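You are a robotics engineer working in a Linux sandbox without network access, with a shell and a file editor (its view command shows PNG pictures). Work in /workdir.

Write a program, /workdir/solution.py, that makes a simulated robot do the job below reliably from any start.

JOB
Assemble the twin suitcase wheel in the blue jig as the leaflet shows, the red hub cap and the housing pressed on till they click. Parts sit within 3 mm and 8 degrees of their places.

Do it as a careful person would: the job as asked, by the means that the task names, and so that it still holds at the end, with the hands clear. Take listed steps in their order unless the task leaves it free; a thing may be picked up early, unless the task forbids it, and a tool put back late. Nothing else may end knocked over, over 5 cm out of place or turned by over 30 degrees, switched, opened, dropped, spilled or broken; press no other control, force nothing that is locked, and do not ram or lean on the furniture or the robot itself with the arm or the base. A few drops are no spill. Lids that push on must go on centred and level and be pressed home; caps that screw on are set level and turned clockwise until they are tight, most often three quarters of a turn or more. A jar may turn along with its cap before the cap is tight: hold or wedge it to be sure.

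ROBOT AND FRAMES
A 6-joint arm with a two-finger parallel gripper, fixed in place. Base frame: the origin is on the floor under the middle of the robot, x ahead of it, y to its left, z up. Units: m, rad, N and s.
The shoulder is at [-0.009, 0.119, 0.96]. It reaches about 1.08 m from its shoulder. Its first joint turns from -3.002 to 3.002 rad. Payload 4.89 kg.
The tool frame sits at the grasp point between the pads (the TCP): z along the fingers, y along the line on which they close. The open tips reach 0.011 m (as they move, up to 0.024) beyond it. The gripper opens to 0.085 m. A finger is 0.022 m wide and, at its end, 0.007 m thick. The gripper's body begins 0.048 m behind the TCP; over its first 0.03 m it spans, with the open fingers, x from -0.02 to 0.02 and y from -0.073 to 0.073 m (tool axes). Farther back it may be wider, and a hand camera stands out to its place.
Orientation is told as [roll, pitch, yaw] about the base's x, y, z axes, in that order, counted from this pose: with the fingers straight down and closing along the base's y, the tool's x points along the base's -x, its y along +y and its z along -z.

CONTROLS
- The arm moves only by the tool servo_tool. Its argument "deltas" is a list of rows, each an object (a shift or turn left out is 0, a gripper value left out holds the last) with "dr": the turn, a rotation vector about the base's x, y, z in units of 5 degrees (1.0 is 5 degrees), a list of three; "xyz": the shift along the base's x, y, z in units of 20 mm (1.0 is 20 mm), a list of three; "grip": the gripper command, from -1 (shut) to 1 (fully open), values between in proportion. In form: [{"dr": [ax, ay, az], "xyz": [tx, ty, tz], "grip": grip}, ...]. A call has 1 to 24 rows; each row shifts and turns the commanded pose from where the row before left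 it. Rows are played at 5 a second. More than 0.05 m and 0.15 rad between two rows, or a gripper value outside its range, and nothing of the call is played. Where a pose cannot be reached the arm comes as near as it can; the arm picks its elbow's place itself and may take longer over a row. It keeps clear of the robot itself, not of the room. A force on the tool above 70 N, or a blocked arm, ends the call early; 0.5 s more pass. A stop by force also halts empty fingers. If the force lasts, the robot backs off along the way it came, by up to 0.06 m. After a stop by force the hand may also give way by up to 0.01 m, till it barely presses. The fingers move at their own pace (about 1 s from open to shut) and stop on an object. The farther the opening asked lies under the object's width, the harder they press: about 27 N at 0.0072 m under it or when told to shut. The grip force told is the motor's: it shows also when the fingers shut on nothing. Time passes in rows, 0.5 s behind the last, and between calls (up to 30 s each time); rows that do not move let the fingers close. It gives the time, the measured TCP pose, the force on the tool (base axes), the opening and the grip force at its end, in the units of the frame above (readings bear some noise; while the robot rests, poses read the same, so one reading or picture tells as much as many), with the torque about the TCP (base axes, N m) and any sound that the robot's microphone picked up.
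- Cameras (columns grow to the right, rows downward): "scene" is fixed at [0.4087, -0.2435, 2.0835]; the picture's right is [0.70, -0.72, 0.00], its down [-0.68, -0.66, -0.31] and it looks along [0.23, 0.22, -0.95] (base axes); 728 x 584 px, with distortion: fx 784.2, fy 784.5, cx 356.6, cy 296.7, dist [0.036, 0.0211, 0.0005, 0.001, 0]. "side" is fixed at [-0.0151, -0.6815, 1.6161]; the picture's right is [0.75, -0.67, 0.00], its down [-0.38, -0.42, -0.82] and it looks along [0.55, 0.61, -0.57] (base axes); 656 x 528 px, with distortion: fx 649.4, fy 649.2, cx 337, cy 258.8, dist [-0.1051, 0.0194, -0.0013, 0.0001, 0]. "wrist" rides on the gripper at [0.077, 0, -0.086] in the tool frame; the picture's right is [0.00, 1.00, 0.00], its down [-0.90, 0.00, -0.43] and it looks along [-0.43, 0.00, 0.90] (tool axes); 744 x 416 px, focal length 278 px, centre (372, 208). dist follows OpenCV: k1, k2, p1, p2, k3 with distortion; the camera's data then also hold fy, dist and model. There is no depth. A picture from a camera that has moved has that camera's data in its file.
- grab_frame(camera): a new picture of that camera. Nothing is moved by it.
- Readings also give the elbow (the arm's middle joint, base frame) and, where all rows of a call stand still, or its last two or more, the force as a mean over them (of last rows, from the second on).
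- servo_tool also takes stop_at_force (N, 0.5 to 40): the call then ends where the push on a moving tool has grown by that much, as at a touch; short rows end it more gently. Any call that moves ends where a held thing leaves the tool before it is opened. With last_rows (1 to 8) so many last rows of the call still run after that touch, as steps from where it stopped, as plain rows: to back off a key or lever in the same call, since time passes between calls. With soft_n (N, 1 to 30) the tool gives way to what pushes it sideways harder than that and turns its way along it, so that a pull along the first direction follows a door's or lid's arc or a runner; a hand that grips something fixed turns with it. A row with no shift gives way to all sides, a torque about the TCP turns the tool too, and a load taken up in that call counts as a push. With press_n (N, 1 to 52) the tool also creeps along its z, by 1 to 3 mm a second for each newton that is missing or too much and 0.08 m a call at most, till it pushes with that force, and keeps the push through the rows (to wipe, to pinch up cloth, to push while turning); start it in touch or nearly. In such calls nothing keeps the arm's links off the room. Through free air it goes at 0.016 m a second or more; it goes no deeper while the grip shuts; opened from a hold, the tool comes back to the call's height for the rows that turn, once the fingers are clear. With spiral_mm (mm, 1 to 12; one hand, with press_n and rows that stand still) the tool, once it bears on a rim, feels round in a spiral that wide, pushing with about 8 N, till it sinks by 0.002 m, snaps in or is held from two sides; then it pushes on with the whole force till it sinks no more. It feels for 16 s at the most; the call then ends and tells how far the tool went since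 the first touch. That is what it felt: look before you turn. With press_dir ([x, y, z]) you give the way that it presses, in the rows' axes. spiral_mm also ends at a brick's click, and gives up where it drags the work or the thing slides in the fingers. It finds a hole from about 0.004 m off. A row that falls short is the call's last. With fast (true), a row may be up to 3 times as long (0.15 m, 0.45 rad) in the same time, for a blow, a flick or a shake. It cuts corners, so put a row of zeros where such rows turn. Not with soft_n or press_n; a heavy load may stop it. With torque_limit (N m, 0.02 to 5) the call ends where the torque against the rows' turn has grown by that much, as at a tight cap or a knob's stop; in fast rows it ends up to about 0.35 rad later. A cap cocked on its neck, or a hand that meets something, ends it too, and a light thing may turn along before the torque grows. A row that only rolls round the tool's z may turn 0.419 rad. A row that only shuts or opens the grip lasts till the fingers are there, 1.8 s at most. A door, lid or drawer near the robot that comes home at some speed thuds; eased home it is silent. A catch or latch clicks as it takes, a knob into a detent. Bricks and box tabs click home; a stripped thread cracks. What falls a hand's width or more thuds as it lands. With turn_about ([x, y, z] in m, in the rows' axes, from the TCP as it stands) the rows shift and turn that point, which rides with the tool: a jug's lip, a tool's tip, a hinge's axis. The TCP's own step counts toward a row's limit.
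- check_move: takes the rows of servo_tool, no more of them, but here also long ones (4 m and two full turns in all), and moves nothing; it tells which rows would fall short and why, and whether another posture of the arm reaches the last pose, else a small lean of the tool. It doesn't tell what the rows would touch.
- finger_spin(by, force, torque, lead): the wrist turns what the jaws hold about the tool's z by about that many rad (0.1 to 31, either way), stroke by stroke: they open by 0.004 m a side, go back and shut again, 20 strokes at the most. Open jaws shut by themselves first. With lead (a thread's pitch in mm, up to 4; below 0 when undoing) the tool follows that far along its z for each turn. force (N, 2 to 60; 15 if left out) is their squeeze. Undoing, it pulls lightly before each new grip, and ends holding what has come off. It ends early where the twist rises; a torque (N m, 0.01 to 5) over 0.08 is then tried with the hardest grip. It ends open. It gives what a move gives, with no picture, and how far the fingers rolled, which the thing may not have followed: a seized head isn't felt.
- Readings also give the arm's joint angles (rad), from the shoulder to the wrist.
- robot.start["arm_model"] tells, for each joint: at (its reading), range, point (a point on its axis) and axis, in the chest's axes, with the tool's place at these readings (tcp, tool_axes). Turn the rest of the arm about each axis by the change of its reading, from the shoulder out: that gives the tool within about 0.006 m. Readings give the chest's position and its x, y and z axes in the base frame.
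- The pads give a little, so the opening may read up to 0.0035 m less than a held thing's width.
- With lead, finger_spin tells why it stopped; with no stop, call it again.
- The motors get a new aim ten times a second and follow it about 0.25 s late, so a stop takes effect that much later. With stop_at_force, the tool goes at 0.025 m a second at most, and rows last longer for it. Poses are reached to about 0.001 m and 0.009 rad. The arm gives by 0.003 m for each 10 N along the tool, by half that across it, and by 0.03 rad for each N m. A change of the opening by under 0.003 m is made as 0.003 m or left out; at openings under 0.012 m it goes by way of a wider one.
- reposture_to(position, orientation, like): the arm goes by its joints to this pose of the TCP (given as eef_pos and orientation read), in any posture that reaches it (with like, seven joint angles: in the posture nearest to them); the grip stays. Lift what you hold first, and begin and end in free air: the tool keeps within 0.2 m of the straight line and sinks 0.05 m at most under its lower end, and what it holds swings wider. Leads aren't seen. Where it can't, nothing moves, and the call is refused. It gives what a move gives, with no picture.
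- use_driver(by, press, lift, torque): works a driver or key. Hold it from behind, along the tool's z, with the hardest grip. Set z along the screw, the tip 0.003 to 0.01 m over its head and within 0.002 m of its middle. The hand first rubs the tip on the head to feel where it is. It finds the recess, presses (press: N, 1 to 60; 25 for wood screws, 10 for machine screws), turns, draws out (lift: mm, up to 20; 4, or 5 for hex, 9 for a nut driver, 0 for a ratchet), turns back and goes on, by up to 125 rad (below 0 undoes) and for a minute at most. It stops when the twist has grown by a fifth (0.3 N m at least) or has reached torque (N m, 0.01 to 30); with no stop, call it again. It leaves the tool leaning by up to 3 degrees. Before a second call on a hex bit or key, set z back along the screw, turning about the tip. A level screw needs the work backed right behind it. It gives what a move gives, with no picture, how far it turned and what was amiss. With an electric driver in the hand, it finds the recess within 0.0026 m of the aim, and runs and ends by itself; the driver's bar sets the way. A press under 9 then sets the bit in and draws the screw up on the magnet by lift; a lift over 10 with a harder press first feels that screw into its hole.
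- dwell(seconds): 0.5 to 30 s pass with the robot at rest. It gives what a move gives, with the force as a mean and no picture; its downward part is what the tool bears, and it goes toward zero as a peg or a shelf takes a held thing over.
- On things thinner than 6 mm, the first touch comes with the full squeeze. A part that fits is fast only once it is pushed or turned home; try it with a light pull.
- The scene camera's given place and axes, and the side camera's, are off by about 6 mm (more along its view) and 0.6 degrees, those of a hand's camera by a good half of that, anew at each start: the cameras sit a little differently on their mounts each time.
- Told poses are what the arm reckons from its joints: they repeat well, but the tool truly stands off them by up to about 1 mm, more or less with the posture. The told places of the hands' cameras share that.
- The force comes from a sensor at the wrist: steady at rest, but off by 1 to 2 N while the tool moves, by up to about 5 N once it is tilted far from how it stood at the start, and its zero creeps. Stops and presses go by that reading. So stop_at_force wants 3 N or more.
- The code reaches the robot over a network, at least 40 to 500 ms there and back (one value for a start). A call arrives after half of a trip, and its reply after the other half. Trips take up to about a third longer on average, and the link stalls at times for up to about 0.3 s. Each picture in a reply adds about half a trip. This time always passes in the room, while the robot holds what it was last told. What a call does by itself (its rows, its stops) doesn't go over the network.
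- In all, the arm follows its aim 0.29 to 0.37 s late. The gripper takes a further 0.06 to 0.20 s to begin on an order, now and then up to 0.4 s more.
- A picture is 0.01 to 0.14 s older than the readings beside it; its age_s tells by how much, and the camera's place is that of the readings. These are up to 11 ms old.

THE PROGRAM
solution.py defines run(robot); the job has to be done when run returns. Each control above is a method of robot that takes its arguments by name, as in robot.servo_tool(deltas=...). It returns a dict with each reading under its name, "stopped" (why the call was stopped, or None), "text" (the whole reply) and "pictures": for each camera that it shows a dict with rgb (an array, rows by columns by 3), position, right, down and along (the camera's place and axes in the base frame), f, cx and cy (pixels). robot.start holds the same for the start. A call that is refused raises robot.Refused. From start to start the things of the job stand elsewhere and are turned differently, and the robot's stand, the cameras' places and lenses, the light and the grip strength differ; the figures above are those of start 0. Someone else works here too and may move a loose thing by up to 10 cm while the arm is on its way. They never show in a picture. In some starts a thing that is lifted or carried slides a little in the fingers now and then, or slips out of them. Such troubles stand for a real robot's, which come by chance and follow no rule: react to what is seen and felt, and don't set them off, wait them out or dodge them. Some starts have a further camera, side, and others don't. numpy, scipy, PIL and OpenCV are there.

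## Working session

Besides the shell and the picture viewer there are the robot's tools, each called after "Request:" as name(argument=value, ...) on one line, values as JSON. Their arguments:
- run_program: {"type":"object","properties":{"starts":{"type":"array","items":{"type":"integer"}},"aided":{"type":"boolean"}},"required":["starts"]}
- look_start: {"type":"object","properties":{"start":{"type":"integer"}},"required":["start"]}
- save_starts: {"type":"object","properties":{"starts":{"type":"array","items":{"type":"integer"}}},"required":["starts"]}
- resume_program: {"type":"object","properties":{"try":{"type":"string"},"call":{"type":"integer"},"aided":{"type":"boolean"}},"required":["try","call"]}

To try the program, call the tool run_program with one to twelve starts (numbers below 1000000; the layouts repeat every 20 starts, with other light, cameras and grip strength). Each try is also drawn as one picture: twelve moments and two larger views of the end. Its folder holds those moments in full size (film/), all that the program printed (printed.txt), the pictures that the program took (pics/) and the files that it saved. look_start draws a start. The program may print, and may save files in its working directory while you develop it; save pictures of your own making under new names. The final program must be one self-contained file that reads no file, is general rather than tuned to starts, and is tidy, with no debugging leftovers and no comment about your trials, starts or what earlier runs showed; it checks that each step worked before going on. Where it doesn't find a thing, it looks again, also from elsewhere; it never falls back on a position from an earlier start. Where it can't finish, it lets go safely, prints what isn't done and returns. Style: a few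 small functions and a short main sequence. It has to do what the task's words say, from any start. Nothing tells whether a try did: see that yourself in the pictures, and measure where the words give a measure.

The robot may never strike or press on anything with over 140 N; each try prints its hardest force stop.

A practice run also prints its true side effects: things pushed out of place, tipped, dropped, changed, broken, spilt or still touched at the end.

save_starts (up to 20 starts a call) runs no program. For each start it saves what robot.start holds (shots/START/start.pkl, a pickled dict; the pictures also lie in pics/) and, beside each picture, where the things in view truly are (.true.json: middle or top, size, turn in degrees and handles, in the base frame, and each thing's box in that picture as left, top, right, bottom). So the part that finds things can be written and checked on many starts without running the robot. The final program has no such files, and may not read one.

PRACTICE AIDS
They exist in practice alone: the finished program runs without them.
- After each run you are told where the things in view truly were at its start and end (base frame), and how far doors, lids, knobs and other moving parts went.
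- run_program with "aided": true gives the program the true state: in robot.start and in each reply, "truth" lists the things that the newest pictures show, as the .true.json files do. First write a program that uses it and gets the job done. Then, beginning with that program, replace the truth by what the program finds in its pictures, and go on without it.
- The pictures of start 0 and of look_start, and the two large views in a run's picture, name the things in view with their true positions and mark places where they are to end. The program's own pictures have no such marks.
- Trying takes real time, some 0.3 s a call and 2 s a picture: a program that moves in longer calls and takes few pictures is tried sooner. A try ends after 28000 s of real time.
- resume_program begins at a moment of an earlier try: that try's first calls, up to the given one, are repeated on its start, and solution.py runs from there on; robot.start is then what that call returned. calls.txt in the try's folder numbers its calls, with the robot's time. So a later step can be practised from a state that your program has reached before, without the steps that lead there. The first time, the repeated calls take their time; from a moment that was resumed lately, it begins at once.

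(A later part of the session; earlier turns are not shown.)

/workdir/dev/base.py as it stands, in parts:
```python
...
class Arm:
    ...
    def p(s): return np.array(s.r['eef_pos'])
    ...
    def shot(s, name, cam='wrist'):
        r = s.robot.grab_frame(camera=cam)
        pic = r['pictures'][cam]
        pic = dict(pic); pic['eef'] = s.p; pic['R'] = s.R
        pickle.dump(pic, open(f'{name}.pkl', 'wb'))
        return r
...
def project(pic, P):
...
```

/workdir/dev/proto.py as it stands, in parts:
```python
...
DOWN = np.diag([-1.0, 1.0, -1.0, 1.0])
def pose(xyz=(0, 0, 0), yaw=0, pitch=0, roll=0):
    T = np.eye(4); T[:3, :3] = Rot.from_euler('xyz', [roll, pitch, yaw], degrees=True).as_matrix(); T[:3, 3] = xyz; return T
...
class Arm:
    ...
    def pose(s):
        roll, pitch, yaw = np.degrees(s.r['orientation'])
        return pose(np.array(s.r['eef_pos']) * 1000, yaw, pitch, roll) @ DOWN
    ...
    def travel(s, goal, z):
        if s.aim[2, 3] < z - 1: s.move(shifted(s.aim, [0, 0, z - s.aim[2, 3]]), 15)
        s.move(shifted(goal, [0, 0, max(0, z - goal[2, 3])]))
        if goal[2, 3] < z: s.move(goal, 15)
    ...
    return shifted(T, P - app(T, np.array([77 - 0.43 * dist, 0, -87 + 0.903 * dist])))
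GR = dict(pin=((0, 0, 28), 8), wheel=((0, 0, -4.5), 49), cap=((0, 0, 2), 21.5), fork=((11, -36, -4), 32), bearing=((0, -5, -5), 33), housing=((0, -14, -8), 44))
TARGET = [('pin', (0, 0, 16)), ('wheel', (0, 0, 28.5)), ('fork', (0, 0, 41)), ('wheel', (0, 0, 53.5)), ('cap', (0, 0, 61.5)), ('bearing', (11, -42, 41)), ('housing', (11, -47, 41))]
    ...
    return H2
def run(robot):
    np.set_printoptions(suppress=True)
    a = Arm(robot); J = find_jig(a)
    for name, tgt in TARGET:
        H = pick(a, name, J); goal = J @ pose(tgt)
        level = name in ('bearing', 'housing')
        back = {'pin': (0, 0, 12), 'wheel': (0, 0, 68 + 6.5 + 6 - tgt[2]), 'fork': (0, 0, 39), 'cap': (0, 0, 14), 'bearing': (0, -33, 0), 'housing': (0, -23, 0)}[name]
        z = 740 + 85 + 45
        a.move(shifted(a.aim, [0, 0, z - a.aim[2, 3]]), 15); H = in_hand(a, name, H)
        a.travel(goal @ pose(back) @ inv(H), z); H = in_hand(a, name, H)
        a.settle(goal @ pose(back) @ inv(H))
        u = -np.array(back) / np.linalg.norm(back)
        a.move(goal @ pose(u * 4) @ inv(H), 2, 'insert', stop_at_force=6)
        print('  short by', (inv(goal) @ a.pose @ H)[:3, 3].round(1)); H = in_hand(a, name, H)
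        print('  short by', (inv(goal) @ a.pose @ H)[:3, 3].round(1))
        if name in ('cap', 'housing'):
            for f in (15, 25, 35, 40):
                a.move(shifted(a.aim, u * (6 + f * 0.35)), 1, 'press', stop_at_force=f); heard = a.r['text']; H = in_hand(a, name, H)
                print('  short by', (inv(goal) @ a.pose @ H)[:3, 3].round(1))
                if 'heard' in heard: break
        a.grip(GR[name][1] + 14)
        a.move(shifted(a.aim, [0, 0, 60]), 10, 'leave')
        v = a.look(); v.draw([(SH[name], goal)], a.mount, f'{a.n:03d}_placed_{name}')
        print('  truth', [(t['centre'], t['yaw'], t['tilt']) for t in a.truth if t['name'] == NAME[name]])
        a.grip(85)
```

View /workdir/start0/pics/000_scene.png

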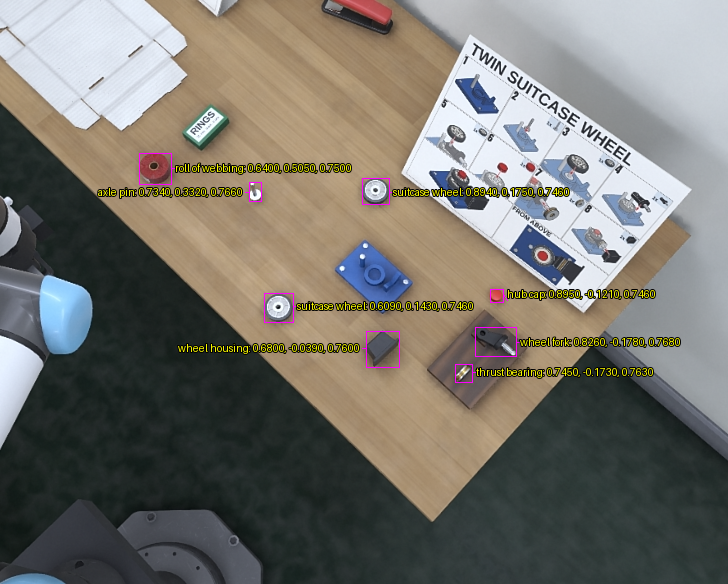

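```bash
cd /workdir; cat > /tmp/sheet20.py <<'E'
import pickle, cv2, numpy as np, sys
sys.path.insert(0,'dev')
from base import project
ims=[]
for n in range(20):
    s=pickle.load(open(f'shots/{n}/start.pkl','rb')); p=s['pictures']['scene']
    xs,ys=np.meshgrid(np.linspace(1.05,0.38,300),np.linspace(0.6,-0.4,440),indexing='ij')
    uv=project(p,np.c_[xs.ravel(),ys.ravel(),np.full(xs.size,0.745)]).reshape(*xs.shape,2).astype(np.float32)
    im=cv2.remap(p['rgb'][...,::-1].copy(),uv[...,0],uv[...,1],cv2.INTER_LINEAR)
    cv2.putText(im,str(n)+(' s' if 'side' in s['pictures'] else ''),(5,20),0,0.7,(0,255,255),2); ims.append(im)
cv2.imwrite('view/all20.png',np.vstack([np.hstack(ims[i:i+4]) for i in range(0,20,4)]))
E
python /tmp/sheet20.py
```

```text
(no output)
```

View /workdir/view/all20.png

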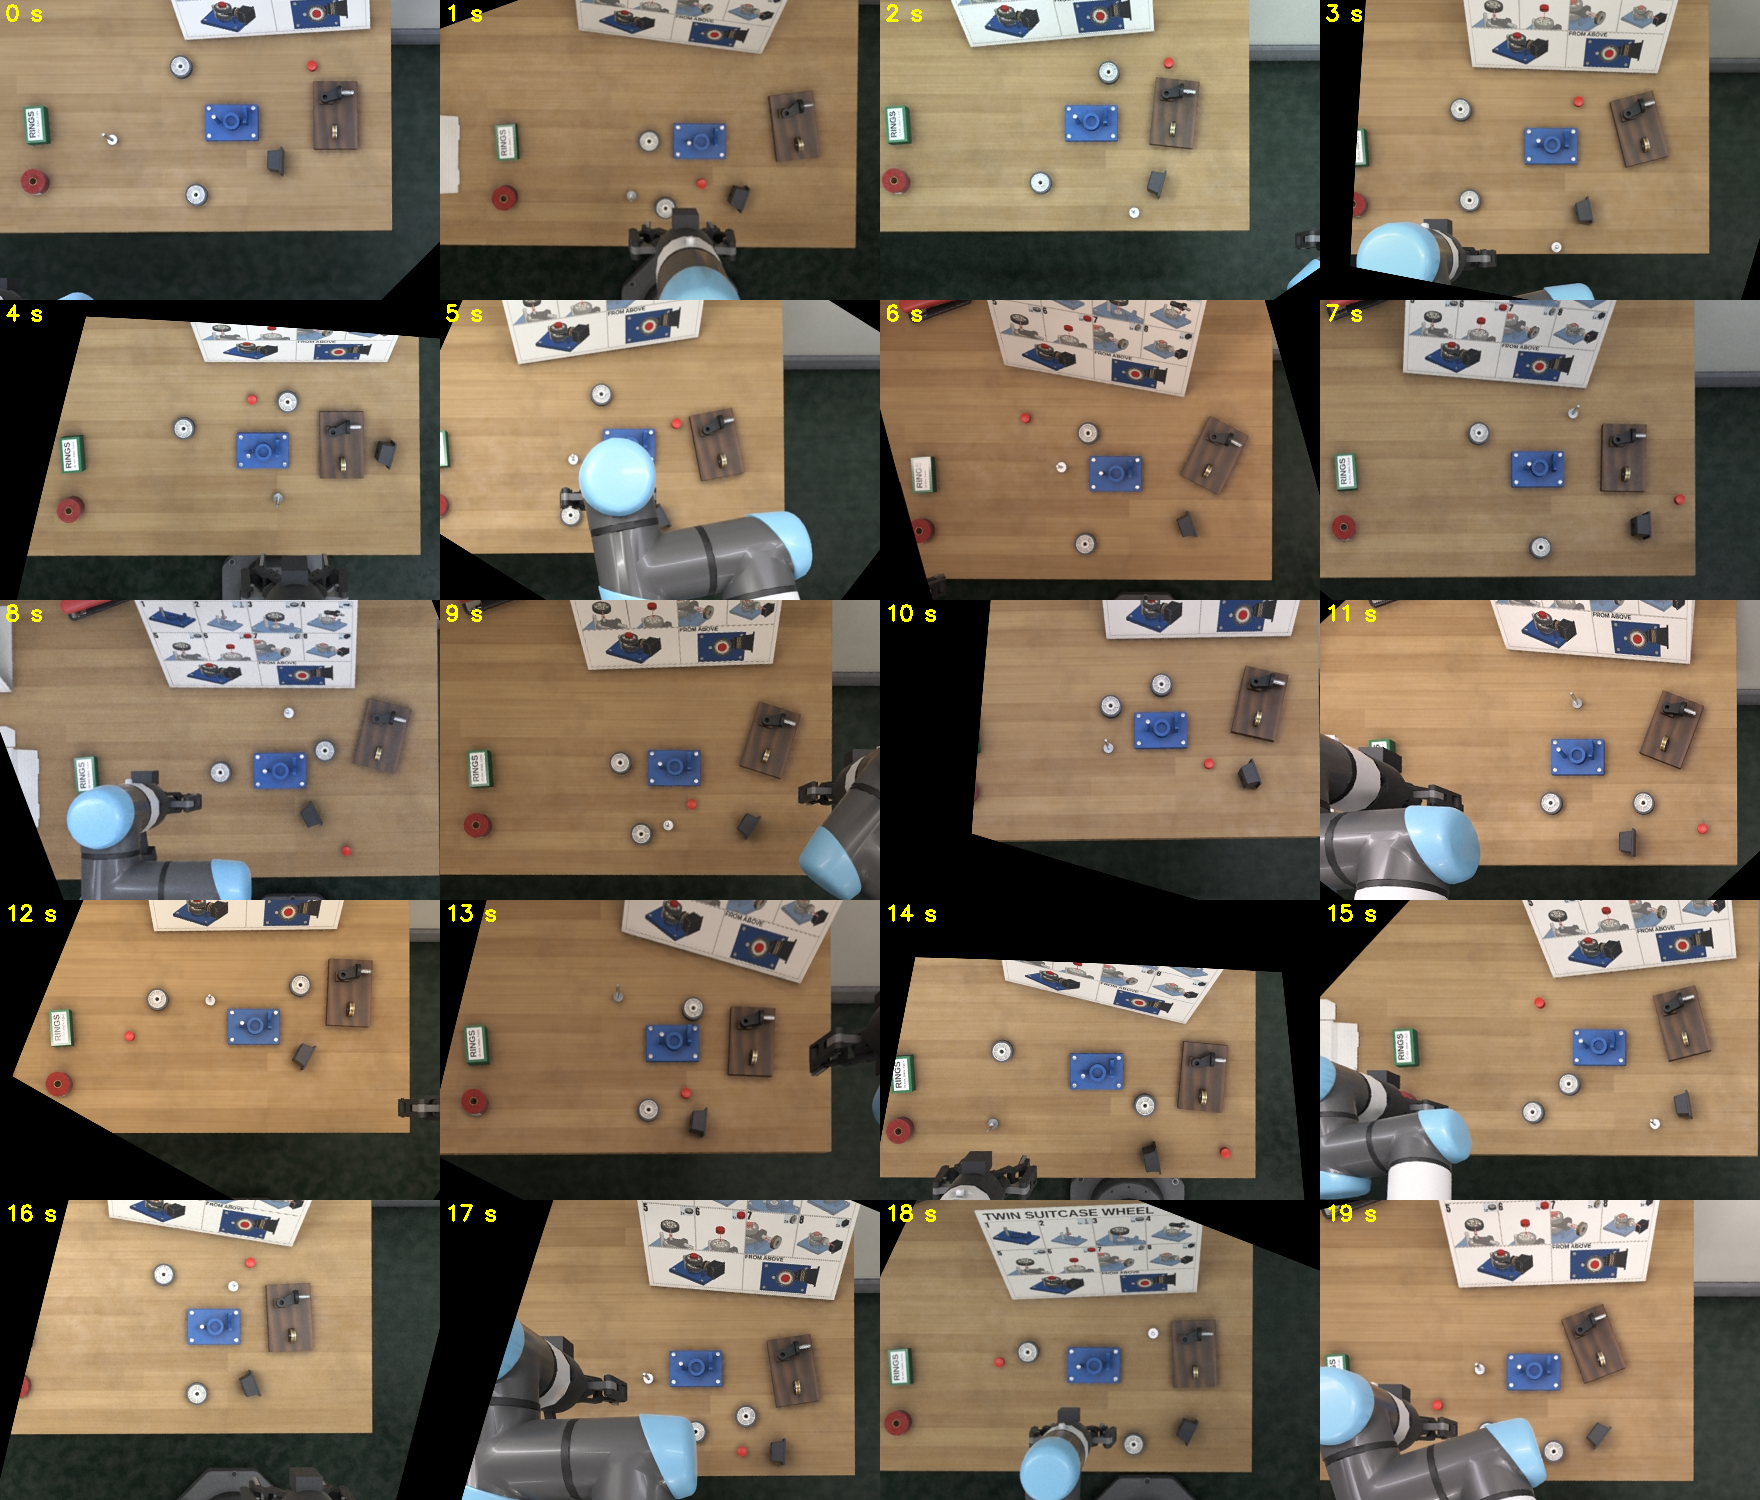

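```bash
cd /workdir; python - <<'E'
src=open('dev/proto.py').read()
src=src[:src.index('GR = dict(')]
src+='''
def run(robot):
    a = Arm(robot); a.log = lambda t: None
    out = []
    for x, y in ((590, 180), (790, 180), (790, -110), (590, -110)):
        a.travel(pose((x, y, 1030)) @ DOWN, 1030)
        a.r = robot.dwell(seconds=0.5); r = robot.grab_frame(camera='wrist')
        out.append((r['pictures']['wrist'], a.pose, a.width, r['truth']))
    pickle.dump(out, open('survey.pkl', 'wb'))
'''
open('solution.py','w').write(src)
E
python - <<'E'
import pickle
for n in range(20):
    s=pickle.load(open(f'/workdir/shots/{n}/start.pkl','rb')); print(n,s['eef_pos'],s['orientation'],s['joint angles'])
E
```

```text
0 [0.3712, 0.3365, 1.0414] [0.002, 0.002, -0.002] [0.527, -0.096, 0.0, 1.923, 1.827, 1.569, 0.529]
1 [0.6206, 0.0842, 1.0978] [0.0, 0.003, 0.001] [-0.091, 0.145, 0.0, 1.529, 1.672, 1.571, -0.091]
2 [0.4855, -0.3374, 1.0195] [0.0, 0.0, 0.0] [-0.92, 0.126, 0.0, 1.758, 1.883, 1.571, -0.92]
3 [0.472, 0.2294, 1.0372] [0.0, 0.0, 0.004] [0.22, -0.061, 0.0, 1.902, 1.843, 1.571, 0.216]
4 [0.6341, -0.0548, 1.0783] [0.0, 0.0, 0.0] [-0.33, 0.173, 0.0, 1.548, 1.721, 1.571, -0.33]
5 [0.5664, 0.2257, 1.0383] [0.0, 0.0, 0.0] [0.176, 0.14, 0.0, 1.691, 1.831, 1.571, 0.176]
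6 [0.4866, 0.3804, 1.0211] [0.0, 0.0, 0.0] [0.492, 0.19, 0.0, 1.676, 1.866, 1.571, 0.492]
7 [0.5352, -0.2973, 1.0206] [0.001, 0.0, 0.002] [-0.801, 0.166, 0.0, 1.707, 1.873, 1.569, -0.803]
8 [0.629, 0.1312, 1.0654] [-0.002, 0.003, -0.005] [-0.005, 0.197, 0.0, 1.55, 1.744, 1.573, 0.002]
9 [0.5687, -0.2248, 1.0204] [0.0, -0.004, -0.007] [-0.661, 0.154, 0.0, 1.723, 1.88, 1.569, -0.653]
10 [0.4022, -0.4444, 1.0272] [0.0, 0.0, 0.002] [-1.155, 0.162, 0.0, 1.695, 1.857, 1.571, -1.157]
11 [0.5352, 0.1661, 1.0455] [0.003, 0.002, 0.002] [0.065, 0.012, 0.0, 1.81, 1.82, 1.567, 0.063]
12 [0.5913, -0.244, 1.087] [0.0, 0.0, 0.002] [-0.661, 0.19, 0.0, 1.504, 1.695, 1.571, -0.663]
13 [0.5417, -0.144, 1.1028] [0.0, 0.0, 0.0] [-0.56, -0.012, 0.0, 1.686, 1.674, 1.571, -0.56]
14 [0.5722, 0.2751, 1.0049] [0.0, 0.0, 0.0] [0.26, 0.225, 0.0, 1.676, 1.902, 1.571, 0.26]
15 [0.515, 0.2205, 1.0084] [0.0, 0.002, -0.002] [0.183, 0.045, 0.0, 1.873, 1.918, 1.571, 0.183]
16 [0.5394, 0.0265, 1.105] [0.0, -0.003, 0.0] [-0.229, -0.07, 0.0, 1.737, 1.669, 1.571, -0.229]
17 [0.5486, 0.1482, 1.0924] [0.0, 0.0, 0.0] [0.03, 0.009, 0.0, 1.691, 1.7, 1.571, 0.028]
18 [0.5764, 0.1148, 1.0155] [0.0, 0.002, 0.0] [-0.037, 0.096, 0.0, 1.801, 1.895, 1.571, -0.037]
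19 [0.508, 0.2859, 1.029] [0.0, 0.0, 0.0] [0.314, 0.091, 0.0, 1.772, 1.862, 1.571, 0.312]
```

Request:
run_program(starts=[20,21,22,23,24,25,26,27,28,29], aided=true)

```text
start 20: the program ran to its end; ended at 16 s after 12 calls; force stops 0; side effects: none; picture: runs/008_start20/film.png
truly, at the start (base frame, m): axle pin middle [0.733, 0.333, 0.766], turned 91.0 degrees; suitcase wheel middle [0.894, 0.175, 0.746], turned 126.0 degrees; suitcase wheel middle [0.609, 0.143, 0.746], turned 150.0 degrees; wheel fork middle [0.826, -0.178, 0.768], turned 0.0 degrees; thrust bearing middle [0.745, -0.172, 0.763], turned 0.0 degrees; hub cap middle [0.895, -0.12, 0.746], turned 17.0 degrees; wheel housing middle [0.68, -0.038, 0.76], turned -3.0 degrees
truly, at the end (base frame, m): axle pin middle [0.733, 0.333, 0.766], turned 91.0 degrees; suitcase wheel middle [0.894, 0.175, 0.746], turned 126.0 degrees; suitcase wheel middle [0.609, 0.143, 0.746], turned 150.0 degrees; wheel fork middle [0.826, -0.178, 0.768], turned 0.0 degrees; thrust bearing middle [0.745, -0.172, 0.763], turned 0.0 degrees; hub cap middle [0.895, -0.12, 0.746], turned 17.0 degrees; wheel housing middle [0.68, -0.038, 0.76], turned -3.0 degrees; fork rest middle [0.785, -0.173, 0.751], turned -90.0 degrees

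start 21: the program ran to its end; ended at 16 s after 12 calls; force stops 0; side effects: none; picture: runs/008_start21/film.png
truly, at the start (base frame, m): axle pin middle [0.596, 0.167, 0.766], turned 38.0 degrees; suitcase wheel middle [0.719, 0.128, 0.746], turned 6.0 degrees; suitcase wheel middle [0.569, 0.089, 0.746], turned 79.0 degrees; wheel fork middle [0.797, -0.203, 0.768], turned 7.0 degrees; thrust bearing middle [0.715, -0.209, 0.763], turned 7.0 degrees; hub cap middle [0.625, 0.007, 0.746], turned 117.0 degrees; wheel housing middle [0.598, -0.073, 0.76], turned -20.0 degrees; fork rest middle [0.755, -0.203, 0.751], turned -83.0 degrees
truly, at the end (base frame, m): axle pin middle [0.596, 0.167, 0.766], turned 38.0 degrees; suitcase wheel middle [0.719, 0.128, 0.746], turned 6.0 degrees; suitcase wheel middle [0.569, 0.089, 0.746], turned 79.0 degrees; wheel fork middle [0.797, -0.203, 0.768], turned 7.0 degrees; thrust bearing middle [0.715, -0.209, 0.763], turned 7.0 degrees; hub cap middle [0.625, 0.007, 0.746], turned 117.0 degrees; wheel housing middle [0.598, -0.073, 0.76], turned -20.0 degrees; fork rest middle [0.755, -0.203, 0.751], turned -83.0 degrees

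start 22: the program ran to its end; ended at 14 s after 13 calls; force stops 0; side effects: none; picture: runs/008_start22/film.png
truly, at the start (base frame, m): axle pin middle [0.569, 0.015, 0.766], turned 17.0 degrees; suitcase wheel middle [0.883, 0.072, 0.746], turned 0.0 degrees; suitcase wheel middle [0.636, 0.228, 0.746], turned 5.0 degrees; wheel fork middle [0.832, -0.087, 0.768], turned -6.0 degrees; thrust bearing middle [0.752, -0.073, 0.763], turned -6.0 degrees; hub cap middle [0.905, -0.065, 0.746], turned 28.0 degrees; wheel housing middle [0.633, -0.036, 0.76], turned -17.0 degrees
truly, at the end (base frame, m): axle pin middle [0.569, 0.015, 0.766], turned 17.0 degrees; suitcase wheel middle [0.883, 0.072, 0.746], turned 0.0 degrees; suitcase wheel middle [0.636, 0.228, 0.746], turned 5.0 degrees; wheel fork middle [0.832, -0.087, 0.768], turned -6.0 degrees; thrust bearing middle [0.752, -0.073, 0.763], turned -6.0 degrees; hub cap middle [0.905, -0.065, 0.746], turned 28.0 degrees; wheel housing middle [0.633, -0.036, 0.76], turned -17.0 degrees; fork rest middle [0.792, -0.078, 0.751], turned -96.0 degrees

start 23: the program ran to its end; ended at 16 s after 12 calls; force stops 0; side effects: none; picture: runs/008_start23/film.png
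truly, at the start (base frame, m): axle pin middle [0.495, 0.05, 0.766], turned 99.0 degrees; suitcase wheel middle [0.599, 0.246, 0.746], turned 8.0 degrees; suitcase wheel middle [0.8, 0.266, 0.746], turned -143.0 degrees; wheel fork middle [0.799, -0.132, 0.768], turned 14.0 degrees; thrust bearing middle [0.719, -0.148, 0.763], turned 14.0 degrees; hub cap middle [0.819, 0.0, 0.746], turned 30.0 degrees; wheel housing middle [0.573, -0.009, 0.76], turned 12.0 degrees; fork rest middle [0.757, -0.138, 0.751], turned -76.0 degrees
truly, at the end (base frame, m): axle pin middle [0.495, 0.05, 0.766], turned 99.0 degrees; suitcase wheel middle [0.599, 0.246, 0.746], turned 8.0 degrees; suitcase wheel middle [0.8, 0.266, 0.746], turned -143.0 degrees; wheel fork middle [0.799, -0.132, 0.768], turned 14.0 degrees; thrust bearing middle [0.719, -0.148, 0.763], turned 14.0 degrees; hub cap middle [0.819, 0.0, 0.746], turned 30.0 degrees; wheel housing middle [0.573, -0.009, 0.76], turned 12.0 degrees; fork rest middle [0.757, -0.138, 0.751], turned -76.0 degrees

start 24: the program ran to its end; ended at 18 s after 12 calls; force stops 0; side effects: none; picture: runs/008_start24/film.png
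truly, at the start (base frame, m): axle pin middle [0.612, -0.022, 0.766], turned -154.0 degrees; suitcase wheel middle [0.83, -0.046, 0.746], turned -28.0 degrees; suitcase wheel middle [0.771, 0.193, 0.746], turned -134.0 degrees; wheel fork middle [0.774, -0.174, 0.768], turned 0.0 degrees; thrust bearing middle [0.692, -0.169, 0.763], turned 0.0 degrees; hub cap middle [0.835, 0.036, 0.746], turned 44.0 degrees; wheel housing middle [0.717, -0.264, 0.76], turned -16.0 degrees; roll of webbing middle [0.59, 0.455, 0.75], turned -90.0 degrees; packet of rings middle [0.715, 0.45, 0.75], turned 4.0 degrees
truly, at the end (base frame, m): axle pin middle [0.612, -0.022, 0.766], turned -154.0 degrees; suitcase wheel middle [0.83, -0.046, 0.746], turned -28.0 degrees; suitcase wheel middle [0.771, 0.193, 0.746], turned -134.0 degrees; wheel fork middle [0.774, -0.174, 0.768], turned 0.0 degrees; thrust bearing middle [0.692, -0.169, 0.763], turned 0.0 degrees; hub cap middle [0.835, 0.036, 0.746], turned 44.0 degrees; wheel housing middle [0.717, -0.264, 0.76], turned -16.0 degrees; fork rest middle [0.732, -0.169, 0.751], turned -90.0 degrees

start 25: the program ran to its end; ended at 21 s after 13 calls; force stops 0; side effects: none; picture: runs/008_start25/film.png
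truly, at the start (base frame, m): axle pin middle [0.691, 0.291, 0.766], turned -128.0 degrees; suitcase wheel middle [0.565, 0.298, 0.746], turned -19.0 degrees; suitcase wheel middle [0.837, 0.225, 0.746], turned 158.0 degrees; wheel fork middle [0.765, -0.037, 0.768], turned 11.0 degrees; thrust bearing middle [0.684, -0.047, 0.763], turned 11.0 degrees; hub cap middle [0.772, 0.052, 0.746], turned 160.0 degrees; wheel housing middle [0.556, 0.098, 0.76], turned 28.0 degrees; roll of webbing middle [0.59, 0.605, 0.75], turned -90.0 degrees
truly, at the end (base frame, m): axle pin middle [0.691, 0.291, 0.766], turned -128.0 degrees; suitcase wheel middle [0.565, 0.298, 0.746], turned -19.0 degrees; suitcase wheel middle [0.837, 0.225, 0.746], turned 158.0 degrees; wheel fork middle [0.765, -0.037, 0.768], turned 11.0 degrees; thrust bearing middle [0.684, -0.047, 0.763], turned 11.0 degrees; hub cap middle [0.772, 0.052, 0.746], turned 160.0 degrees; wheel housing middle [0.556, 0.098, 0.76], turned 28.0 degrees; fork rest middle [0.724, -0.04, 0.751], turned -79.0 degrees

start 26: the program ran to its end; ended at 19 s after 12 calls; force stops 0; side effects: none; picture: runs/008_start26/film.png
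truly, at the start (base frame, m): axle pin middle [0.684, 0.187, 0.766], turned 143.0 degrees; suitcase wheel middle [0.512, 0.131, 0.746], turned -83.0 degrees; suitcase wheel middle [0.761, 0.126, 0.746], turned -138.0 degrees; wheel fork middle [0.747, -0.187, 0.768], turned -27.0 degrees; thrust bearing middle [0.677, -0.146, 0.763], turned -27.0 degrees; hub cap middle [0.795, 0.27, 0.746], turned 134.0 degrees; wheel housing middle [0.554, -0.099, 0.76], turned 20.0 degrees
truly, at the end (base frame, m): axle pin middle [0.684, 0.187, 0.766], turned 143.0 degrees; suitcase wheel middle [0.512, 0.131, 0.746], turned -83.0 degrees; suitcase wheel middle [0.761, 0.126, 0.746], turned -138.0 degrees; wheel fork middle [0.747, -0.187, 0.768], turned -27.0 degrees; thrust bearing middle [0.677, -0.146, 0.763], turned -27.0 degrees; hub cap middle [0.795, 0.27, 0.746], turned 134.0 degrees; wheel housing middle [0.554, -0.099, 0.76], turned 20.0 degrees; fork rest middle [0.713, -0.164, 0.751], turned -117.0 degrees

start 27: the program ran to its end; ended at 22 s after 13 calls; force stops 0; side effects: none; picture: runs/008_start27/film.png
truly, at the start (base frame, m): axle pin middle [0.795, 0.031, 0.766], turned 110.0 degrees; suitcase wheel middle [0.751, 0.246, 0.746], turned -58.0 degrees; suitcase wheel middle [0.494, 0.107, 0.746], turned -10.0 degrees; wheel fork middle [0.735, -0.089, 0.768], turned -1.0 degrees; thrust bearing middle [0.654, -0.082, 0.763], turned -1.0 degrees; hub cap middle [0.6, -0.212, 0.746], turned 16.0 degrees; wheel housing middle [0.539, -0.117, 0.76], turned 2.0 degrees; fork rest middle [0.694, -0.083, 0.751], turned -91.0 degrees
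truly, at the end (base frame, m): axle pin middle [0.795, 0.031, 0.766], turned 110.0 degrees; suitcase wheel middle [0.751, 0.246, 0.746], turned -58.0 degrees; suitcase wheel middle [0.494, 0.107, 0.746], turned -10.0 degrees; wheel fork middle [0.735, -0.089, 0.768], turned -1.0 degrees; thrust bearing middle [0.654, -0.082, 0.763], turned -1.0 degrees; hub cap middle [0.6, -0.212, 0.746], turned 16.0 degrees; wheel housing middle [0.539, -0.117, 0.76], turned 2.0 degrees; fork rest middle [0.694, -0.083, 0.751], turned -91.0 degrees

start 28: the program ran to its end; ended at 18 s after 13 calls; force stops 0; side effects: none; picture: runs/008_start28/film.png
truly, at the start (base frame, m): axle pin middle [0.799, -0.059, 0.766], turned 102.0 degrees; suitcase wheel middle [0.667, 0.097, 0.746], turned 117.0 degrees; suitcase wheel middle [0.714, -0.141, 0.746], turned 142.0 degrees; wheel fork middle [0.784, -0.286, 0.768], turned -15.0 degrees; thrust bearing middle [0.706, -0.26, 0.763], turned -15.0 degrees; hub cap middle [0.488, -0.187, 0.746], turned -166.0 degrees; wheel housing middle [0.569, -0.107, 0.76], turned 28.0 degrees
truly, at the end (base frame, m): axle pin middle [0.799, -0.059, 0.766], turned 102.0 degrees; suitcase wheel middle [0.667, 0.097, 0.746], turned 117.0 degrees; suitcase wheel middle [0.714, -0.141, 0.746], turned 142.0 degrees; wheel fork middle [0.784, -0.286, 0.768], turned -15.0 degrees; thrust bearing middle [0.706, -0.26, 0.763], turned -15.0 degrees; hub cap middle [0.488, -0.187, 0.746], turned -166.0 degrees; wheel housing middle [0.569, -0.107, 0.76], turned 28.0 degrees; fork rest middle [0.745, -0.271, 0.751], turned -105.0 degrees; leaflet middle [0.952, -0.001, 0.873], turned -91.0 degrees
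truly, parts that move: stapler arm turns from 0 (shut) to 9 (open) degrees: -0 at the start, -0 to -0 on the way, -0 at the end

start 29: the program ran to its end; ended at 14 s after 12 calls; force stops 0; side effects: none; picture: runs/008_start29/film.png
truly, at the start (base frame, m): axle pin middle [0.541, 0.076, 0.766], turned 102.0 degrees; suitcase wheel middle [0.68, 0.184, 0.746], turned -57.0 degrees; suitcase wheel middle [0.522, 0.136, 0.746], turned 93.0 degrees; wheel fork middle [0.771, -0.173, 0.768], turned -17.0 degrees; thrust bearing middle [0.695, -0.144, 0.763], turned -17.0 degrees; hub cap middle [0.589, 0.022, 0.746], turned 105.0 degrees; wheel housing middle [0.542, -0.103, 0.76], turned -32.0 degrees; roll of webbing middle [0.54, 0.505, 0.75], turned -90.0 degrees; packet of rings middle [0.665, 0.5, 0.75], turned 4.0 degrees
truly, at the end (base frame, m): axle pin middle [0.541, 0.076, 0.766], turned 102.0 degrees; suitcase wheel middle [0.68, 0.184, 0.746], turned -57.0 degrees; suitcase wheel middle [0.522, 0.136, 0.746], turned 93.0 degrees; wheel fork middle [0.771, -0.173, 0.768], turned -17.0 degrees; thrust bearing middle [0.695, -0.144, 0.763], turned -17.0 degrees; hub cap middle [0.589, 0.022, 0.746], turned 105.0 degrees; wheel housing middle [0.542, -0.103, 0.76], turned -32.0 degrees; fork rest middle [0.733, -0.156, 0.751], turned -107.0 degrees
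```

Request:
run_program(starts=[30,31,32,33,34,35,36,37,38,39], aided=true)

```text
start 30: the program ran to its end; ended at 15 s after 12 calls; force stops 0; side effects: none; picture: runs/009_start30/film.png
truly, at the start (base frame, m): axle pin middle [0.732, 0.082, 0.766], turned 47.0 degrees; suitcase wheel middle [0.871, -0.04, 0.746], turned 157.0 degrees; suitcase wheel middle [0.824, 0.075, 0.746], turned 79.0 degrees; wheel fork middle [0.865, -0.277, 0.768], turned -13.0 degrees; thrust bearing middle [0.787, -0.253, 0.763], turned -13.0 degrees; hub cap middle [0.694, -0.146, 0.746], turned -121.0 degrees; wheel housing middle [0.661, -0.232, 0.76], turned 20.0 degrees
truly, at the end (base frame, m): axle pin middle [0.732, 0.082, 0.766], turned 47.0 degrees; suitcase wheel middle [0.871, -0.04, 0.746], turned 157.0 degrees; suitcase wheel middle [0.824, 0.075, 0.746], turned 79.0 degrees; wheel fork middle [0.865, -0.277, 0.768], turned -13.0 degrees; thrust bearing middle [0.787, -0.253, 0.763], turned -13.0 degrees; hub cap middle [0.694, -0.146, 0.746], turned -121.0 degrees; wheel housing middle [0.661, -0.232, 0.76], turned 20.0 degrees; fork rest middle [0.826, -0.262, 0.751], turned -103.0 degrees

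start 31: the program ran to its end; ended at 16 s after 12 calls; force stops 0; side effects: none; picture: runs/009_start31/film.png
truly, at the start (base frame, m): axle pin middle [0.841, 0.014, 0.766], turned 133.0 degrees; suitcase wheel middle [0.616, -0.137, 0.746], turned 173.0 degrees; suitcase wheel middle [0.616, 0.071, 0.746], turned 37.0 degrees; wheel fork middle [0.818, -0.221, 0.768], turned -21.0 degrees; thrust bearing middle [0.744, -0.187, 0.763], turned -21.0 degrees; hub cap middle [0.559, -0.27, 0.746], turned -126.0 degrees; wheel housing middle [0.527, -0.103, 0.76], turned -1.0 degrees
truly, at the end (base frame, m): axle pin middle [0.841, 0.014, 0.766], turned 133.0 degrees; suitcase wheel middle [0.616, -0.137, 0.746], turned 173.0 degrees; suitcase wheel middle [0.616, 0.071, 0.746], turned 37.0 degrees; wheel fork middle [0.818, -0.221, 0.768], turned -21.0 degrees; thrust bearing middle [0.744, -0.187, 0.763], turned -21.0 degrees; hub cap middle [0.559, -0.27, 0.746], turned -126.0 degrees; wheel housing middle [0.527, -0.103, 0.76], turned -1.0 degrees; fork rest middle [0.781, -0.201, 0.751], turned -111.0 degrees

start 32: the program ran to its end; ended at 20 s after 13 calls; force stops 0; side effects: none; picture: runs/009_start32/film.png
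truly, at the start (base frame, m): axle pin middle [0.829, 0.112, 0.766], turned -100.0 degrees; suitcase wheel middle [0.863, -0.094, 0.746], turned -8.0 degrees; suitcase wheel middle [0.831, 0.232, 0.746], turned 72.0 degrees; wheel fork middle [0.887, -0.214, 0.768], turned -3.0 degrees; thrust bearing middle [0.806, -0.205, 0.763], turned -3.0 degrees; hub cap middle [0.748, 0.297, 0.746], turned -150.0 degrees; wheel housing middle [0.704, -0.098, 0.76], turned -28.0 degrees; roll of webbing middle [0.64, 0.455, 0.75], turned -90.0 degrees; white card box left front ear middle [0.618, 0.646, 0.741], turned to -0.0 degrees (shut 90.0, open 0.0); packet of rings middle [0.765, 0.45, 0.75], turned 4.0 degrees; white card box inner wall middle [0.735, 0.589, 0.741], turned to -0.0 degrees (shut 90.0, open 0.0)
truly, at the end (base frame, m): axle pin middle [0.829, 0.112, 0.766], turned -100.0 degrees; suitcase wheel middle [0.863, -0.094, 0.746], turned -8.0 degrees; suitcase wheel middle [0.831, 0.232, 0.746], turned 72.0 degrees; wheel fork middle [0.887, -0.214, 0.768], turned -3.0 degrees; thrust bearing middle [0.806, -0.205, 0.763], turned -3.0 degrees; hub cap middle [0.748, 0.297, 0.746], turned -150.0 degrees; wheel housing middle [0.704, -0.098, 0.76], turned -28.0 degrees; fork rest middle [0.846, -0.207, 0.751], turned -93.0 degrees
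truly, parts that move: white card box left front ear turns from 90 (shut) to 0 (open) degrees: -0 at the start, -0 to -0 on the way, -0 at the end; white card box inner wall turns from 90 (shut) to 0 (open) degrees: -0 at the start, -0 to -0 on the way, -0 at the end

start 33: the program ran to its end; ended at 18 s after 13 calls; force stops 0; side effects: none; picture: runs/009_start33/film.png
truly, at the start (base frame, m): axle pin middle [0.823, 0.184, 0.766], turned -114.0 degrees; suitcase wheel middle [0.572, 0.118, 0.746], turned 102.0 degrees; suitcase wheel middle [0.795, 0.016, 0.746], turned 138.0 degrees; wheel fork middle [0.764, -0.122, 0.768], turned -2.0 degrees; thrust bearing middle [0.683, -0.114, 0.763], turned -2.0 degrees; hub cap middle [0.61, 0.033, 0.746], turned 30.0 degrees; wheel housing middle [0.542, 0.009, 0.76], turned -5.0 degrees; fork rest middle [0.723, -0.116, 0.751], turned -92.0 degrees
truly, at the end (base frame, m): axle pin middle [0.823, 0.184, 0.766], turned -114.0 degrees; suitcase wheel middle [0.572, 0.118, 0.746], turned 102.0 degrees; suitcase wheel middle [0.795, 0.016, 0.746], turned 138.0 degrees; wheel fork middle [0.764, -0.122, 0.768], turned -2.0 degrees; thrust bearing middle [0.683, -0.114, 0.763], turned -2.0 degrees; hub cap middle [0.61, 0.033, 0.746], turned 30.0 degrees; wheel housing middle [0.542, 0.009, 0.76], turned -5.0 degrees; fork rest middle [0.723, -0.116, 0.751], turned -92.0 degrees

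start 34: the program ran to its end; ended at 16 s after 13 calls; force stops 0; side effects: none; picture: runs/009_start34/film.png
truly, at the start (base frame, m): axle pin middle [0.553, 0.347, 0.766], turned 32.0 degrees; suitcase wheel middle [0.595, 0.003, 0.746], turned 84.0 degrees; suitcase wheel middle [0.715, 0.326, 0.746], turned 26.0 degrees; wheel fork middle [0.699, -0.136, 0.768], turned -5.0 degrees; thrust bearing middle [0.619, -0.124, 0.763], turned -5.0 degrees; hub cap middle [0.489, -0.179, 0.746], turned -154.0 degrees; wheel housing middle [0.482, -0.009, 0.76], turned 10.0 degrees; fork rest middle [0.658, -0.127, 0.751], turned -95.0 degrees; leaflet middle [0.918, 0.093, 0.873], turned -103.0 degrees
truly, at the end (base frame, m): axle pin middle [0.553, 0.347, 0.766], turned 32.0 degrees; suitcase wheel middle [0.595, 0.003, 0.746], turned 84.0 degrees; suitcase wheel middle [0.715, 0.326, 0.746], turned 26.0 degrees; wheel fork middle [0.699, -0.136, 0.768], turned -5.0 degrees; thrust bearing middle [0.619, -0.124, 0.763], turned -5.0 degrees; hub cap middle [0.489, -0.179, 0.746], turned -154.0 degrees; wheel housing middle [0.482, -0.009, 0.76], turned 10.0 degrees; fork rest middle [0.658, -0.127, 0.751], turned -95.0 degrees; leaflet middle [0.918, 0.093, 0.873], turned -103.0 degrees

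start 35: the program ran to its end; ended at 19 s after 13 calls; force stops 0; side effects: none; picture: runs/009_start35/film.png
truly, at the start (base frame, m): axle pin middle [0.549, -0.165, 0.766], turned -21.0 degrees; suitcase wheel middle [0.637, 0.03, 0.746], turned 87.0 degrees; suitcase wheel middle [0.573, 0.112, 0.746], turned 166.0 degrees; wheel fork middle [0.816, -0.22, 0.768], turned 14.0 degrees; thrust bearing middle [0.736, -0.235, 0.763], turned 14.0 degrees; hub cap middle [0.819, 0.099, 0.746], turned -48.0 degrees; wheel housing middle [0.588, -0.23, 0.76], turned 10.0 degrees; fork rest middle [0.775, -0.225, 0.751], turned -76.0 degrees
truly, at the end (base frame, m): axle pin middle [0.549, -0.165, 0.766], turned -21.0 degrees; suitcase wheel middle [0.637, 0.03, 0.746], turned 87.0 degrees; suitcase wheel middle [0.573, 0.112, 0.746], turned 166.0 degrees; wheel fork middle [0.816, -0.22, 0.768], turned 14.0 degrees; thrust bearing middle [0.736, -0.235, 0.763], turned 14.0 degrees; hub cap middle [0.819, 0.099, 0.746], turned -48.0 degrees; wheel housing middle [0.588, -0.23, 0.76], turned 10.0 degrees; fork rest middle [0.775, -0.225, 0.751], turned -76.0 degrees; leaflet middle [0.995, -0.129, 0.873], turned -84.0 degrees
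truly, parts that move: stapler arm turns from 0 (shut) to 9 (open) degrees: -0 at the start, -0 to -0 on the way, -0 at the end

start 36: the program ran to its end; ended at 14 s after 12 calls; force stops 0; side effects: none; picture: runs/009_start36/film.png
truly, at the start (base frame, m): axle pin middle [0.86, 0.068, 0.766], turned 64.0 degrees; suitcase wheel middle [0.621, 0.151, 0.746], turned 55.0 degrees; suitcase wheel middle [0.886, 0.226, 0.746], turned 97.0 degrees; wheel fork middle [0.831, -0.062, 0.768], turned 3.0 degrees; thrust bearing middle [0.75, -0.061, 0.763], turned 3.0 degrees; hub cap middle [0.913, 0.029, 0.746], turned -177.0 degrees; wheel housing middle [0.641, 0.035, 0.76], turned 21.0 degrees; fork rest middle [0.79, -0.059, 0.751], turned -87.0 degrees
truly, at the end (base frame, m): axle pin middle [0.86, 0.068, 0.766], turned 64.0 degrees; suitcase wheel middle [0.621, 0.151, 0.746], turned 55.0 degrees; suitcase wheel middle [0.886, 0.226, 0.746], turned 97.0 degrees; wheel fork middle [0.831, -0.062, 0.768], turned 3.0 degrees; thrust bearing middle [0.75, -0.061, 0.763], turned 3.0 degrees; hub cap middle [0.913, 0.029, 0.746], turned -177.0 degrees; wheel housing middle [0.641, 0.035, 0.76], turned 21.0 degrees; fork rest middle [0.79, -0.059, 0.751], turned -87.0 degrees

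start 37: the program ran to its end; ended at 16 s after 13 calls; force stops 0; side effects: none; picture: runs/009_start37/film.png
truly, at the start (base frame, m): axle pin middle [0.649, 0.121, 0.766], turned 148.0 degrees; suitcase wheel middle [0.529, 0.013, 0.746], turned 43.0 degrees; suitcase wheel middle [0.563, -0.101, 0.746], turned 18.0 degrees; wheel fork middle [0.706, -0.207, 0.768], turned 8.0 degrees; thrust bearing middle [0.624, -0.214, 0.763], turned 8.0 degrees; hub cap middle [0.485, -0.092, 0.746], turned -80.0 degrees; wheel housing middle [0.483, -0.17, 0.76], turned -2.0 degrees; roll of webbing middle [0.54, 0.455, 0.75], turned -90.0 degrees; packet of rings middle [0.665, 0.45, 0.75], turned 4.0 degrees
truly, at the end (base frame, m): axle pin middle [0.649, 0.121, 0.766], turned 148.0 degrees; suitcase wheel middle [0.529, 0.013, 0.746], turned 43.0 degrees; suitcase wheel middle [0.563, -0.101, 0.746], turned 18.0 degrees; wheel fork middle [0.706, -0.207, 0.768], turned 8.0 degrees; thrust bearing middle [0.624, -0.214, 0.763], turned 8.0 degrees; hub cap middle [0.485, -0.092, 0.746], turned -80.0 degrees; wheel housing middle [0.483, -0.17, 0.76], turned -2.0 degrees; fork rest middle [0.664, -0.208, 0.751], turned -82.0 degrees; leaflet middle [0.936, -0.101, 0.873], turned -95.0 degrees
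truly, parts that move: stapler arm turns from 0 (shut) to 9 (open) degrees: -0 at the start, -0 to -0 on the way, -0 at the end

start 38: the program ran to its end; ended at 15 s after 13 calls; force stops 0; side effects: none; picture: runs/009_start38/film.png
truly, at the start (base frame, m): axle pin middle [0.742, -0.023, 0.766], turned 137.0 degrees; suitcase wheel middle [0.699, 0.261, 0.746], turned 157.0 degrees; suitcase wheel middle [0.494, 0.021, 0.746], turned 101.0 degrees; wheel fork middle [0.739, -0.12, 0.768], turned 2.0 degrees; thrust bearing middle [0.657, -0.118, 0.763], turned 2.0 degrees; hub cap middle [0.676, 0.327, 0.746], turned -63.0 degrees; wheel housing middle [0.529, -0.098, 0.76], turned -26.0 degrees; roll of webbing middle [0.54, 0.555, 0.75], turned -90.0 degrees
truly, at the end (base frame, m): axle pin middle [0.742, -0.023, 0.766], turned 137.0 degrees; suitcase wheel middle [0.699, 0.261, 0.746], turned 157.0 degrees; suitcase wheel middle [0.494, 0.021, 0.746], turned 101.0 degrees; wheel fork middle [0.739, -0.12, 0.768], turned 2.0 degrees; thrust bearing middle [0.657, -0.118, 0.763], turned 2.0 degrees; hub cap middle [0.676, 0.327, 0.746], turned -63.0 degrees; wheel housing middle [0.529, -0.098, 0.76], turned -26.0 degrees; fork rest middle [0.697, -0.116, 0.751], turned -88.0 degrees; leaflet middle [0.922, 0.092, 0.873], turned -87.0 degrees

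start 39: the program ran to its end; ended at 15 s after 13 calls; force stops 0; side effects: none; picture: runs/009_start39/film.png
truly, at the start (base frame, m): axle pin middle [0.676, 0.233, 0.766], turned -70.0 degrees; suitcase wheel middle [0.535, 0.214, 0.746], turned 10.0 degrees; suitcase wheel middle [0.494, 0.067, 0.746], turned 2.0 degrees; wheel fork middle [0.773, -0.013, 0.768], turned 21.0 degrees; thrust bearing middle [0.695, -0.037, 0.763], turned 21.0 degrees; hub cap middle [0.596, 0.328, 0.746], turned 175.0 degrees; wheel housing middle [0.531, -0.03, 0.76], turned -36.0 degrees; fork rest middle [0.733, -0.023, 0.751], turned -69.0 degrees
truly, at the end (base frame, m): axle pin middle [0.676, 0.233, 0.766], turned -70.0 degrees; suitcase wheel middle [0.535, 0.214, 0.746], turned 10.0 degrees; suitcase wheel middle [0.494, 0.067, 0.746], turned 2.0 degrees; wheel fork middle [0.773, -0.013, 0.768], turned 21.0 degrees; thrust bearing middle [0.695, -0.037, 0.763], turned 21.0 degrees; hub cap middle [0.596, 0.328, 0.746], turned 175.0 degrees; wheel housing middle [0.531, -0.03, 0.76], turned -36.0 degrees; fork rest middle [0.733, -0.023, 0.751], turned -69.0 degrees
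```

```bash
cd /workdir; python - <<'E'
import pickle, cv2, numpy as np
ims=[]
for d in ('008_start28','008_start24'):
    S=pickle.load(open(f'runs/{d}/survey.pkl','rb'))
    ims+=[s[0]['rgb'][::-1,::-1,::-1] for s in S]
cv2.imwrite('view/sv.png',np.vstack([np.hstack(ims[i:i+2]) for i in range(0,8,2)]))
E
```

```text
(no output)
```

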